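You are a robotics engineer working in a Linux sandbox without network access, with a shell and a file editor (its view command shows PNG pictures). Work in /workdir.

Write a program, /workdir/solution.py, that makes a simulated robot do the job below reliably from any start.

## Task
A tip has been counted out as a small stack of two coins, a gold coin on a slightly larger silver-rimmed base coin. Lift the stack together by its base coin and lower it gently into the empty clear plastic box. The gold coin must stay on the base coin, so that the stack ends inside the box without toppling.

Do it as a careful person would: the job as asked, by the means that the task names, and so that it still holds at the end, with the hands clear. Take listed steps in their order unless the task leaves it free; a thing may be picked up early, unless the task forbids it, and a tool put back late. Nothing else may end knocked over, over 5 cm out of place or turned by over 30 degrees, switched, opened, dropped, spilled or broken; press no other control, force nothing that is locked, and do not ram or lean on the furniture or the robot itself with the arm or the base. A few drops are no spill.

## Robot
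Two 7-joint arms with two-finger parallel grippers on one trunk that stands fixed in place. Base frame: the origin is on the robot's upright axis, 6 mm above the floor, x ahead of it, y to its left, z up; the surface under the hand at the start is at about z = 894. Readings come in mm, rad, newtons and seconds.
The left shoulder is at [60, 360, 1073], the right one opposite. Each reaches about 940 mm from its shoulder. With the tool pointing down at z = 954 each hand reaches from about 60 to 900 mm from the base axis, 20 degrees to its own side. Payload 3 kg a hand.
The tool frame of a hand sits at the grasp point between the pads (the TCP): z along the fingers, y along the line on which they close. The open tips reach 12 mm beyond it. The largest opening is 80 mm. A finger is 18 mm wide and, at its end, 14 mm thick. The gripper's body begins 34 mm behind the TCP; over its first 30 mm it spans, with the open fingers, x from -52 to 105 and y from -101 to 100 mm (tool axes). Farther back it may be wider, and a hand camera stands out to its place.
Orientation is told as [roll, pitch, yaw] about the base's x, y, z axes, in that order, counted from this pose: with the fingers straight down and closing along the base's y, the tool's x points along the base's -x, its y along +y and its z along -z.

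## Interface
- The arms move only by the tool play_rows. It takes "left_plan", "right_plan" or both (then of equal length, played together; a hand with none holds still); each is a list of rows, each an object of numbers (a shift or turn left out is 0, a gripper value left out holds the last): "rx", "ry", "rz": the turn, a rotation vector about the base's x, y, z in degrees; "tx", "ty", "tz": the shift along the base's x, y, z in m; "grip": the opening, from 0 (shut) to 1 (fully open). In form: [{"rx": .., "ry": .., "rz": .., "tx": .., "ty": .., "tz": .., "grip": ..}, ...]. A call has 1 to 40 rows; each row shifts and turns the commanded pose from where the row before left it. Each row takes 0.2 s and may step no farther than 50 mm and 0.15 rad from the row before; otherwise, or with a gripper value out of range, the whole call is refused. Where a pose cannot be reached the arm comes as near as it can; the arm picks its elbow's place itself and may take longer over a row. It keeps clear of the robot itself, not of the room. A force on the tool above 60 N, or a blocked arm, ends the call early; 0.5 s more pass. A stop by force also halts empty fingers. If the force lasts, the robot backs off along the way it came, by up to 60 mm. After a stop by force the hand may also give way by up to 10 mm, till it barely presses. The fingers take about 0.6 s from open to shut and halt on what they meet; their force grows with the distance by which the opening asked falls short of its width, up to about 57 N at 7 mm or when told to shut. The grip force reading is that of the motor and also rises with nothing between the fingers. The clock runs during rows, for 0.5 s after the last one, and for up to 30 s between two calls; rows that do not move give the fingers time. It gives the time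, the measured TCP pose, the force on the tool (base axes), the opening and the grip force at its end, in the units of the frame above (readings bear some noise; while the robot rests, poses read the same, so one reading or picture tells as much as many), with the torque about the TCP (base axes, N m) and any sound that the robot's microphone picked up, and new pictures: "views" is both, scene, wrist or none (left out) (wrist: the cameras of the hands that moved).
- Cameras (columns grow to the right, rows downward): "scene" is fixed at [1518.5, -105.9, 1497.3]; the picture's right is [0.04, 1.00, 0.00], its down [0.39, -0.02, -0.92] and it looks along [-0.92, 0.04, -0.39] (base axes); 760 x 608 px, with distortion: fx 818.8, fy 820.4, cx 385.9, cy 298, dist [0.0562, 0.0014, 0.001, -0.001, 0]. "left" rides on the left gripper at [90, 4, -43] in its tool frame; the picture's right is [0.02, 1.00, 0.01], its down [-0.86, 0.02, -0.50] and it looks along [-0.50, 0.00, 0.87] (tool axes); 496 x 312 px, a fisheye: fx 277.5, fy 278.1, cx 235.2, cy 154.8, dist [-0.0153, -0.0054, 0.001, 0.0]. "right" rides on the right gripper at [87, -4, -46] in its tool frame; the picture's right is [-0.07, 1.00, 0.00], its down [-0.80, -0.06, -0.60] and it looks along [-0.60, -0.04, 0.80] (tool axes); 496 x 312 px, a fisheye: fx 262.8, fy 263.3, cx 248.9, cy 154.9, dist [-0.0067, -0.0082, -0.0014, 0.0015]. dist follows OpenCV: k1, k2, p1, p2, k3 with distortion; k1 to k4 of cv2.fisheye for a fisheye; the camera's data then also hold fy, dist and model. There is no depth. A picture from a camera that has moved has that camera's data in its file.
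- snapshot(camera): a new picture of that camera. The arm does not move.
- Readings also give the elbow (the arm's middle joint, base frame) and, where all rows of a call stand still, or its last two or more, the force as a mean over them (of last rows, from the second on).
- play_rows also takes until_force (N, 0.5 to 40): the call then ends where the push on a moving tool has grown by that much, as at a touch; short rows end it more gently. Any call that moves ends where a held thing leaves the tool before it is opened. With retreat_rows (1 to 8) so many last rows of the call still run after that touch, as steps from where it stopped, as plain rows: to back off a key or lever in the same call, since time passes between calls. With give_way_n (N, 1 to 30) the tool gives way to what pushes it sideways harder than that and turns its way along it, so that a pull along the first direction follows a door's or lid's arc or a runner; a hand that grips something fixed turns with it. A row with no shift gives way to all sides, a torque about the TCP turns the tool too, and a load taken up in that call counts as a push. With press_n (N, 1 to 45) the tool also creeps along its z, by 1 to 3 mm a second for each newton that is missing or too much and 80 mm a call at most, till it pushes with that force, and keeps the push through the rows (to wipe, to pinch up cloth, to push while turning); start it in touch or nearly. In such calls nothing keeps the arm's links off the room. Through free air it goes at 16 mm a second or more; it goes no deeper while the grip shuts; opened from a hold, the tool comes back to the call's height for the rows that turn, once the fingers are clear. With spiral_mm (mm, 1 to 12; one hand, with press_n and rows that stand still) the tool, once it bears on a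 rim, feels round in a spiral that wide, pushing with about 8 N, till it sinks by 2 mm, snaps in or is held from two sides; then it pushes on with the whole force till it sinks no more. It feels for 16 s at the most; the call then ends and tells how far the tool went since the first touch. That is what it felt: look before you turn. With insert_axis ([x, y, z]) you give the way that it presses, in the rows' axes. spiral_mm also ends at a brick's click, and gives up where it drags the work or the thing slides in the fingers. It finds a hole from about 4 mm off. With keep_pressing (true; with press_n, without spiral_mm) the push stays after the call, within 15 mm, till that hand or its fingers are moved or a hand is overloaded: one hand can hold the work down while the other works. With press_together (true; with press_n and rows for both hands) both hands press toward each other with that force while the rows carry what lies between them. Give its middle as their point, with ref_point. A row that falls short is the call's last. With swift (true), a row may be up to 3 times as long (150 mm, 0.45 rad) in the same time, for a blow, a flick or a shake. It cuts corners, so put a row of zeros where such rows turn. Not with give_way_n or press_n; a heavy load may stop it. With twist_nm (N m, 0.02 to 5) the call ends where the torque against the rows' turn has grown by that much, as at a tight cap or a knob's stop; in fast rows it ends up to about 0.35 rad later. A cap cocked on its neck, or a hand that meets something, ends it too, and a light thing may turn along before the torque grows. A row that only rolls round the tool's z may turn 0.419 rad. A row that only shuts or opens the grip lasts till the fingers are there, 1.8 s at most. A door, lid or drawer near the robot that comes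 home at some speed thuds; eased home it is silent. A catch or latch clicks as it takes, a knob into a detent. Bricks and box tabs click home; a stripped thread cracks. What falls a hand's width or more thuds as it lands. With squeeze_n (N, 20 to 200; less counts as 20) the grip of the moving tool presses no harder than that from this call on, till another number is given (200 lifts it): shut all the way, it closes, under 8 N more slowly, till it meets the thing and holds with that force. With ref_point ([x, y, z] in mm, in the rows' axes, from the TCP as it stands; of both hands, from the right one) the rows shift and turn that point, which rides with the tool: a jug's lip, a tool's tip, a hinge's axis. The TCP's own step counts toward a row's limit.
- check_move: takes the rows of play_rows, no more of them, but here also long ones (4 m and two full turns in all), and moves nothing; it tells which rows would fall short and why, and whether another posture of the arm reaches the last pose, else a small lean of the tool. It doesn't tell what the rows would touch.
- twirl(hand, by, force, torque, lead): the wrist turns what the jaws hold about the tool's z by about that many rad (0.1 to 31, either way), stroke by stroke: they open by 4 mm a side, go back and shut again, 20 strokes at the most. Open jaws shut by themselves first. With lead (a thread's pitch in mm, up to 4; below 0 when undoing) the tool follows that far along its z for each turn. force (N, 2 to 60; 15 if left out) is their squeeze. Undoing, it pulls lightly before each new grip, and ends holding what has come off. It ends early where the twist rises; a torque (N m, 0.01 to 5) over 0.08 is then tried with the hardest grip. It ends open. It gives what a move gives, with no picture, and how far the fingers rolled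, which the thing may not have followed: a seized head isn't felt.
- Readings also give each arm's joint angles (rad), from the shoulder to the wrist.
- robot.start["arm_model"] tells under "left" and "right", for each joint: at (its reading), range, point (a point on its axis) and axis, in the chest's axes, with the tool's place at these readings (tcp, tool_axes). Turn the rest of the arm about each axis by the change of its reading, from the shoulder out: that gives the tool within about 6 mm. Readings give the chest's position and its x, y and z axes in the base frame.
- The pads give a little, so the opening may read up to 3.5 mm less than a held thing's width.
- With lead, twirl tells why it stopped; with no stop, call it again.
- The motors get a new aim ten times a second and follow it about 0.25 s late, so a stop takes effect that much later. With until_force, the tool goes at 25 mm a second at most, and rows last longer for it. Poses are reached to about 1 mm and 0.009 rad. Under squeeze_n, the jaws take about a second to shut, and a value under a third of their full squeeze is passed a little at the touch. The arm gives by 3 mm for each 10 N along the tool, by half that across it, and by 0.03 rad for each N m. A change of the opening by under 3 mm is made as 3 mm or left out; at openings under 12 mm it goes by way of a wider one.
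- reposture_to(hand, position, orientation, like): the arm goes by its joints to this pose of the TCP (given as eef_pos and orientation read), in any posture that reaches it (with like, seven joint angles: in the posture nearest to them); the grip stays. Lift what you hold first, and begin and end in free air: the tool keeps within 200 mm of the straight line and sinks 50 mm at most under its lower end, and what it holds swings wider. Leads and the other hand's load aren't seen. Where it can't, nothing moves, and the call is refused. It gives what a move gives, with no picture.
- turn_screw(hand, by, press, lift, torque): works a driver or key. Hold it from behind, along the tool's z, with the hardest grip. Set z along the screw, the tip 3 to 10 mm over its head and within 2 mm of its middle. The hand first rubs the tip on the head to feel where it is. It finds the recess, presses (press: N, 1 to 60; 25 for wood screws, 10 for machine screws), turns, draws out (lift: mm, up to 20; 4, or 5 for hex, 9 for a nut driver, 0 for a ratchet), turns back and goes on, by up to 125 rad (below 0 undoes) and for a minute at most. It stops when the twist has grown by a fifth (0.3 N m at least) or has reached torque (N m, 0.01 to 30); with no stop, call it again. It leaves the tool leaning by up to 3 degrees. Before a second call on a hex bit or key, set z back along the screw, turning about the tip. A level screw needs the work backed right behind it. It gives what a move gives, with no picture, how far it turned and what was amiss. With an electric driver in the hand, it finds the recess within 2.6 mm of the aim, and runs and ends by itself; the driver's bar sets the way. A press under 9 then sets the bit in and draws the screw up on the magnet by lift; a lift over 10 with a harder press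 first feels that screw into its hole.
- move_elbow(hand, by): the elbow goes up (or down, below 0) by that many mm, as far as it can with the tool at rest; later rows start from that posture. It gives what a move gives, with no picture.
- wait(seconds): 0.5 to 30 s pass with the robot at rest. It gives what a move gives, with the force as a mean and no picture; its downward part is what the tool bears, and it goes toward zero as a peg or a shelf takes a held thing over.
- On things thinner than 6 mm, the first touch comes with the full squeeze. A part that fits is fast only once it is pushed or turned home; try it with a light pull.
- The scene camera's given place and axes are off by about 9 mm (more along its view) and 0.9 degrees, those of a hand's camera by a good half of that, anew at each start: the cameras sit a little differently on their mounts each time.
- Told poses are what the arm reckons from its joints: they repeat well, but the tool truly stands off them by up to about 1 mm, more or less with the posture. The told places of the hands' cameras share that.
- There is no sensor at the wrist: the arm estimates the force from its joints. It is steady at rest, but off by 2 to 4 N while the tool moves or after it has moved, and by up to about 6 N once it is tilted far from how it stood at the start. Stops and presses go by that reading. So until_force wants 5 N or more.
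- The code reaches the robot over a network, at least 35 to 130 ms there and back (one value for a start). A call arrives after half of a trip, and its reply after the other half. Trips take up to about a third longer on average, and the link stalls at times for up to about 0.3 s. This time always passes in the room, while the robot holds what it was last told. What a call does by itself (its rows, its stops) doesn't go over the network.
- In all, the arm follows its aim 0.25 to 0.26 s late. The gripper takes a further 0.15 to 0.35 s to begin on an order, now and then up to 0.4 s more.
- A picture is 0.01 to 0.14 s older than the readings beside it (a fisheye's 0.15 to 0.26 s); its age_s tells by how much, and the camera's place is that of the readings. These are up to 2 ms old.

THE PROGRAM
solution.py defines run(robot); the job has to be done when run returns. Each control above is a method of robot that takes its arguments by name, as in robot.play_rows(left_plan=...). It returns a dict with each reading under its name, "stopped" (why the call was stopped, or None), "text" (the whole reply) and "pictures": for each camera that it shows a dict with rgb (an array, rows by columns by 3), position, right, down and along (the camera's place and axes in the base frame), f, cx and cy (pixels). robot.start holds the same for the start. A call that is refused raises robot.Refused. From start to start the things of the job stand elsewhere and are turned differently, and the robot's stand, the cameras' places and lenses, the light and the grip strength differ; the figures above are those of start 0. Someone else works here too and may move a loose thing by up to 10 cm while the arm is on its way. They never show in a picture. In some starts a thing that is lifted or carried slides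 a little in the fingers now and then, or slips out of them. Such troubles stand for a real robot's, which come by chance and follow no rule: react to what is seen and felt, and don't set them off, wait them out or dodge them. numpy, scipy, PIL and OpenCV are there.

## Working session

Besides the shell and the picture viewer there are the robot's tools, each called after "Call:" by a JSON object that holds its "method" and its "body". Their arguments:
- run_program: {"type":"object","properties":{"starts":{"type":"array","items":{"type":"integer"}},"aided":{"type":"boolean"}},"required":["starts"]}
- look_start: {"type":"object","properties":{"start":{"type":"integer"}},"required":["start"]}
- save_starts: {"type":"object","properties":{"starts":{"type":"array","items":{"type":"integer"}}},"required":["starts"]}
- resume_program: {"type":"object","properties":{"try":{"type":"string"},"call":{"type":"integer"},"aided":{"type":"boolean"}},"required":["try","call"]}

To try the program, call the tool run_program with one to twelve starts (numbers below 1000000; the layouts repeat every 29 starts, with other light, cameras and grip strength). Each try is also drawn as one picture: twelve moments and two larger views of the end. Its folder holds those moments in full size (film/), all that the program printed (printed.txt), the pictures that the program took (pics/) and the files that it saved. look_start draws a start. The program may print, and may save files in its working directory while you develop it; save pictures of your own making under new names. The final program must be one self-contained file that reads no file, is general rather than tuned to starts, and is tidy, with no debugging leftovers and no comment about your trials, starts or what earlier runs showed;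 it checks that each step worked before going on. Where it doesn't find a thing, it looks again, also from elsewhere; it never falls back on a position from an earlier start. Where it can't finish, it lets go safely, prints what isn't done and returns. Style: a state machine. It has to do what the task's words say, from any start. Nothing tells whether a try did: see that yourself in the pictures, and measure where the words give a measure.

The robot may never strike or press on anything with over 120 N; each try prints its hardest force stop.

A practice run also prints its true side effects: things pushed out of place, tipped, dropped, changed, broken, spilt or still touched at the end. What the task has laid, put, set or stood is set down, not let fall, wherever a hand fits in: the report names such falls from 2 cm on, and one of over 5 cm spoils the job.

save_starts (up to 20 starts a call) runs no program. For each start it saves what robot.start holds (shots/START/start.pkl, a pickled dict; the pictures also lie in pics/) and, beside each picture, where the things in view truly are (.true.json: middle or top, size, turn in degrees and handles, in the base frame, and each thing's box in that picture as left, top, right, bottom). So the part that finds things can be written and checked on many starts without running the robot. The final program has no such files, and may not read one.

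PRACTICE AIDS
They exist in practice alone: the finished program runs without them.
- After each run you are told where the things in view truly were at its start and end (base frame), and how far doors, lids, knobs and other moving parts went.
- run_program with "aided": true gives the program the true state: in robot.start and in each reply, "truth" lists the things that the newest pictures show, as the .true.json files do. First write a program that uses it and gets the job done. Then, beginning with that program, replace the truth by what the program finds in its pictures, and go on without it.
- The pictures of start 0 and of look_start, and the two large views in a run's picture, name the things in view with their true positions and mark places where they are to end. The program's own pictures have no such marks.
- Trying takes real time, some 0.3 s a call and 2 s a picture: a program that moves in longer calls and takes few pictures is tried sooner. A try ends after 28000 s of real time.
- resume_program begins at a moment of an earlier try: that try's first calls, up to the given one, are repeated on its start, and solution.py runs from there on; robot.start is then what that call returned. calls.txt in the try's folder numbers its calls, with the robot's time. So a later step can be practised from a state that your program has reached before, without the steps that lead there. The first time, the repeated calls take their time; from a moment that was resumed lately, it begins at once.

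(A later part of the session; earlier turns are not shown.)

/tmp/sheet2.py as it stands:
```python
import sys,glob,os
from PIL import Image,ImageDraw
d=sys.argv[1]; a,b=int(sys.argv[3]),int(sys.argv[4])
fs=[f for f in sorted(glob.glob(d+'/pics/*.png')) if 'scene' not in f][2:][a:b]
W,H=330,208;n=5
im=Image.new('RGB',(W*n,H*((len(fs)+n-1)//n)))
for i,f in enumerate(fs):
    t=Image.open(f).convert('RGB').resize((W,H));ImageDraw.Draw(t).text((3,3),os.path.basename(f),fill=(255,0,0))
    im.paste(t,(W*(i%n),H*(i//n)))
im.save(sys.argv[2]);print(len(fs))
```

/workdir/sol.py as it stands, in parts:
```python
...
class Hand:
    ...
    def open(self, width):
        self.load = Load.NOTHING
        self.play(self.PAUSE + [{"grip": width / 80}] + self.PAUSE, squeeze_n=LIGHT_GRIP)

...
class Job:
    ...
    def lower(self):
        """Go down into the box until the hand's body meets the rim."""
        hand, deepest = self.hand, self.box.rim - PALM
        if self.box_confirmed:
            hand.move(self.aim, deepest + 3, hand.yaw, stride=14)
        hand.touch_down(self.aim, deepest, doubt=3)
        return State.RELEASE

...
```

View /tmp/a.png

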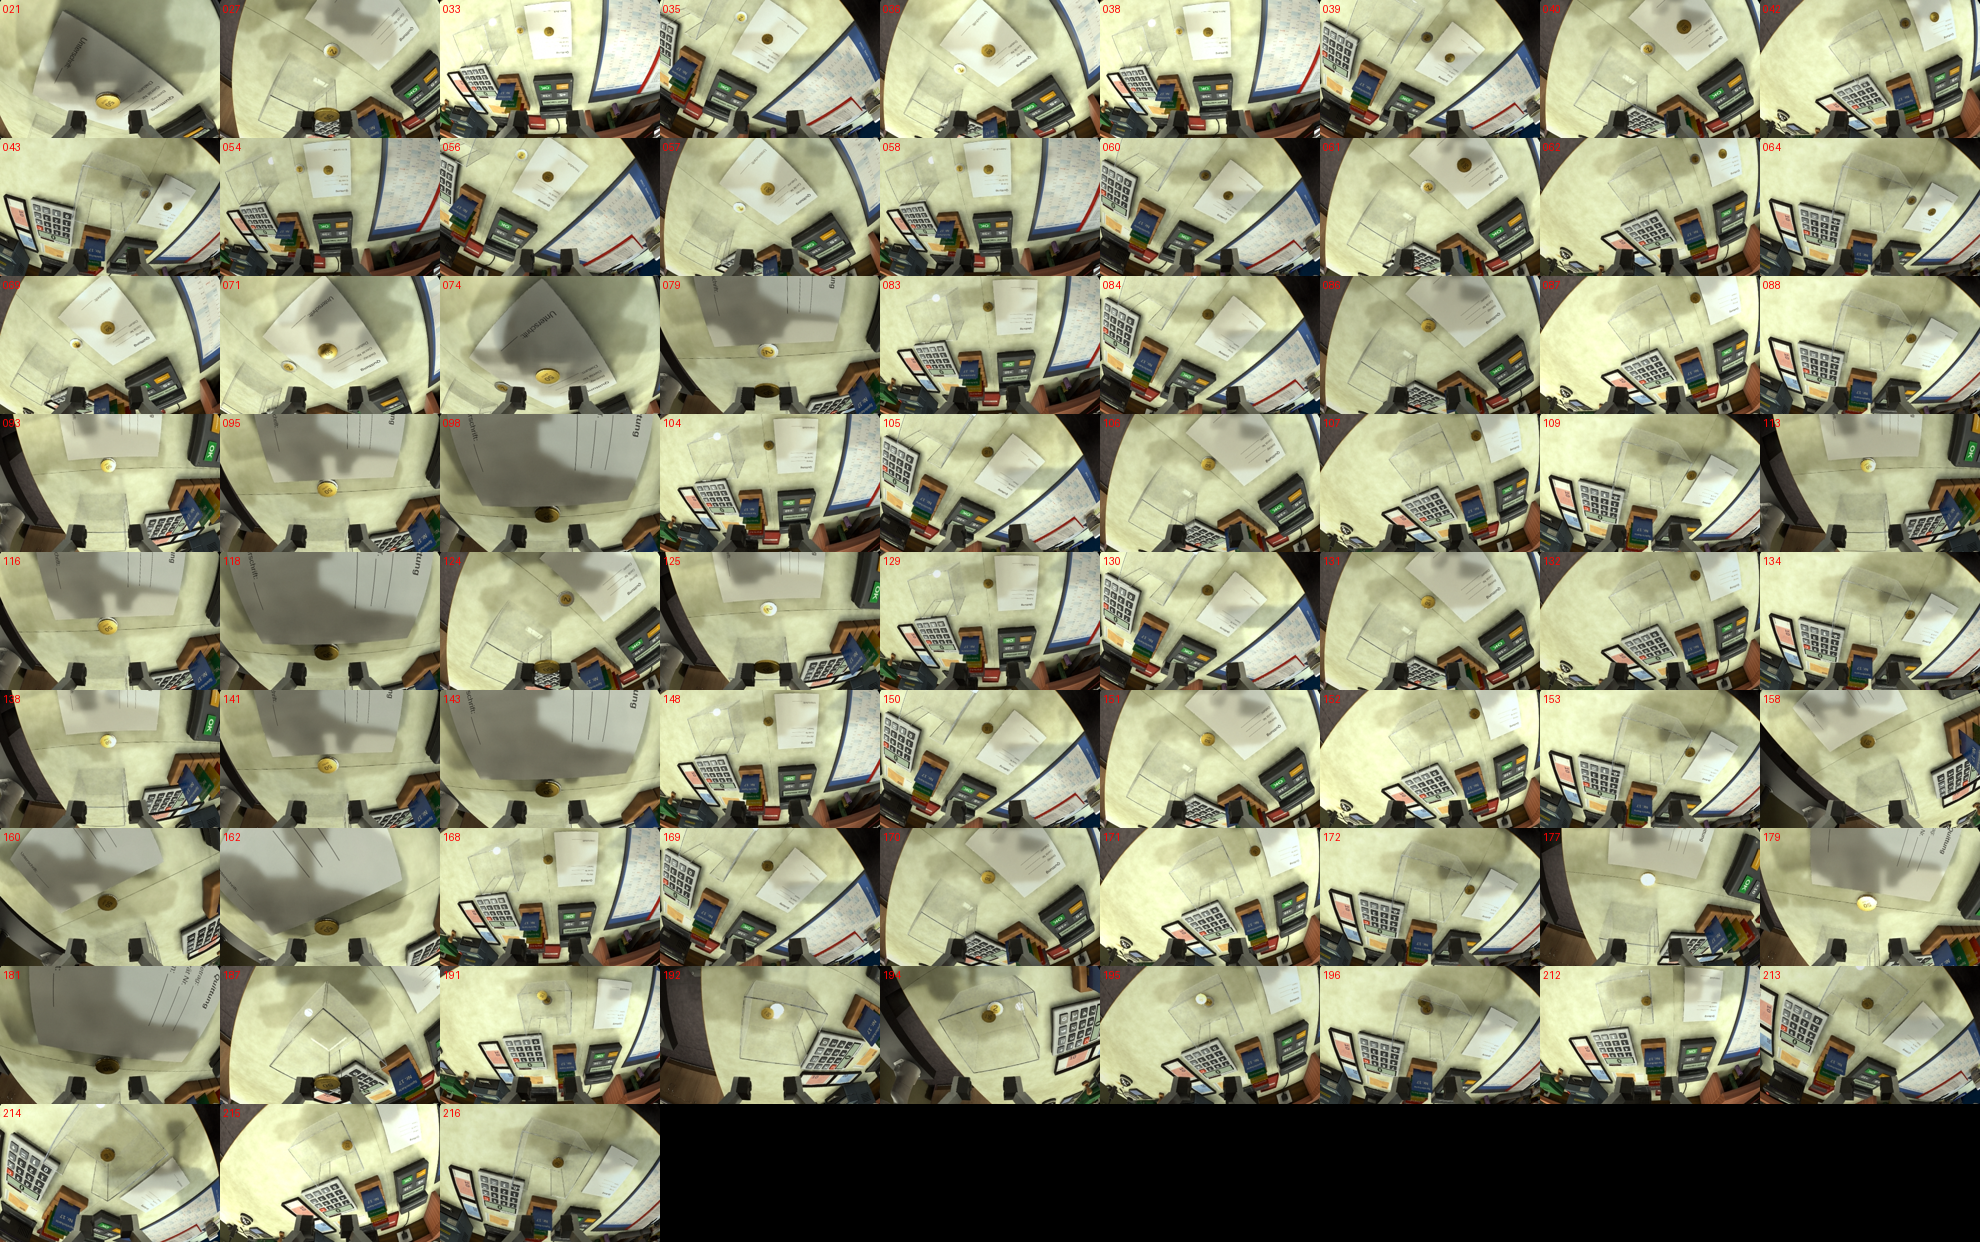

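View /tmp/b.png

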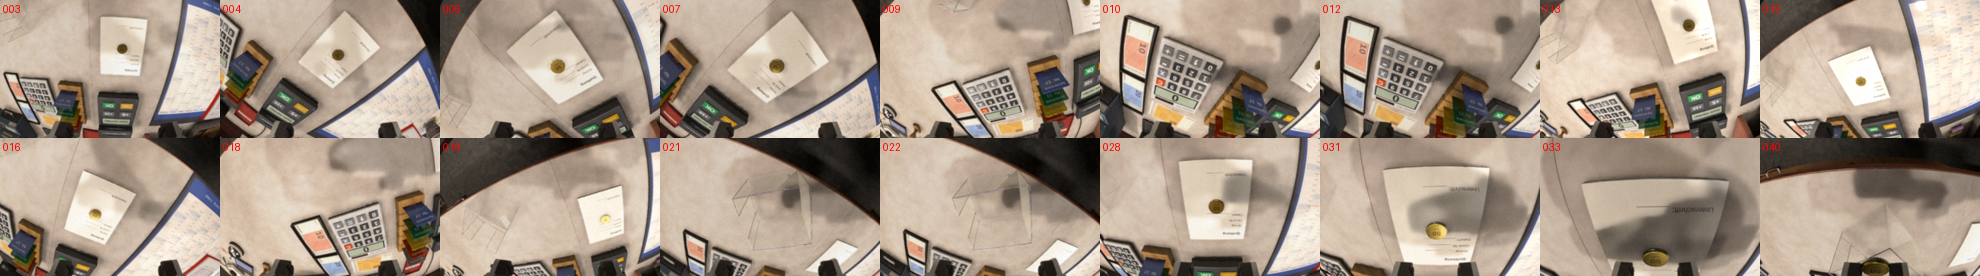

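```bash
cd /workdir && python3 /tmp/sheet2.py runs/089_start300 /tmp/b.png 17 22; cmp sol.py solution.py && echo identical; awk 'length>100' solution.py | wc -l; grep -nE "open\(['\"]|pickle|truth|print\(|time\.|import " solution.py; grep -niE "trial|start [0-9]|earlier|debug|TODO|practice" solution.py; python3 - <<'E'
import ast,re
s=open('/workdir/solution.py').read(); t=ast.parse(s)
states={n.lower() for n in re.findall(r'(\w+) = auto',s)}
names=[n.name for n in ast.walk(t) if isinstance(n,(ast.FunctionDef,ast.ClassDef))]+list(set(re.findall(r'\b[A-Z][A-Z_]{2,}\b',s)))
print('unused:',[n for n in names if len(re.findall(r'\b'+n+r'\b',s))<2 and n not in states])
E
```

```text
5
identical
0
9:from collections import Counter, deque
10:from dataclasses import dataclass
11:from enum import Enum, auto
12:from functools import cached_property
14:import cv2
15:import numpy as np
16:from scipy import ndimage
17:from scipy.optimize import least_squares
18:from scipy.spatial.transform import Rotation
795:            print(f"Not done: the coins are not seen stacked in the box; {self.problem}.")
797:            print("Done: the coins lie stacked in the box.")
unused: ['BORDER_REPLICATE', 'INTER_AREA', 'INTER_LINEAR']
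```

View /tmp/b.png

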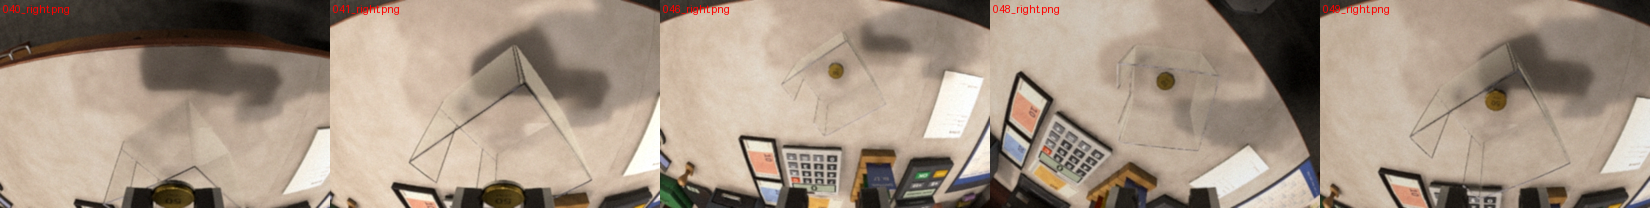

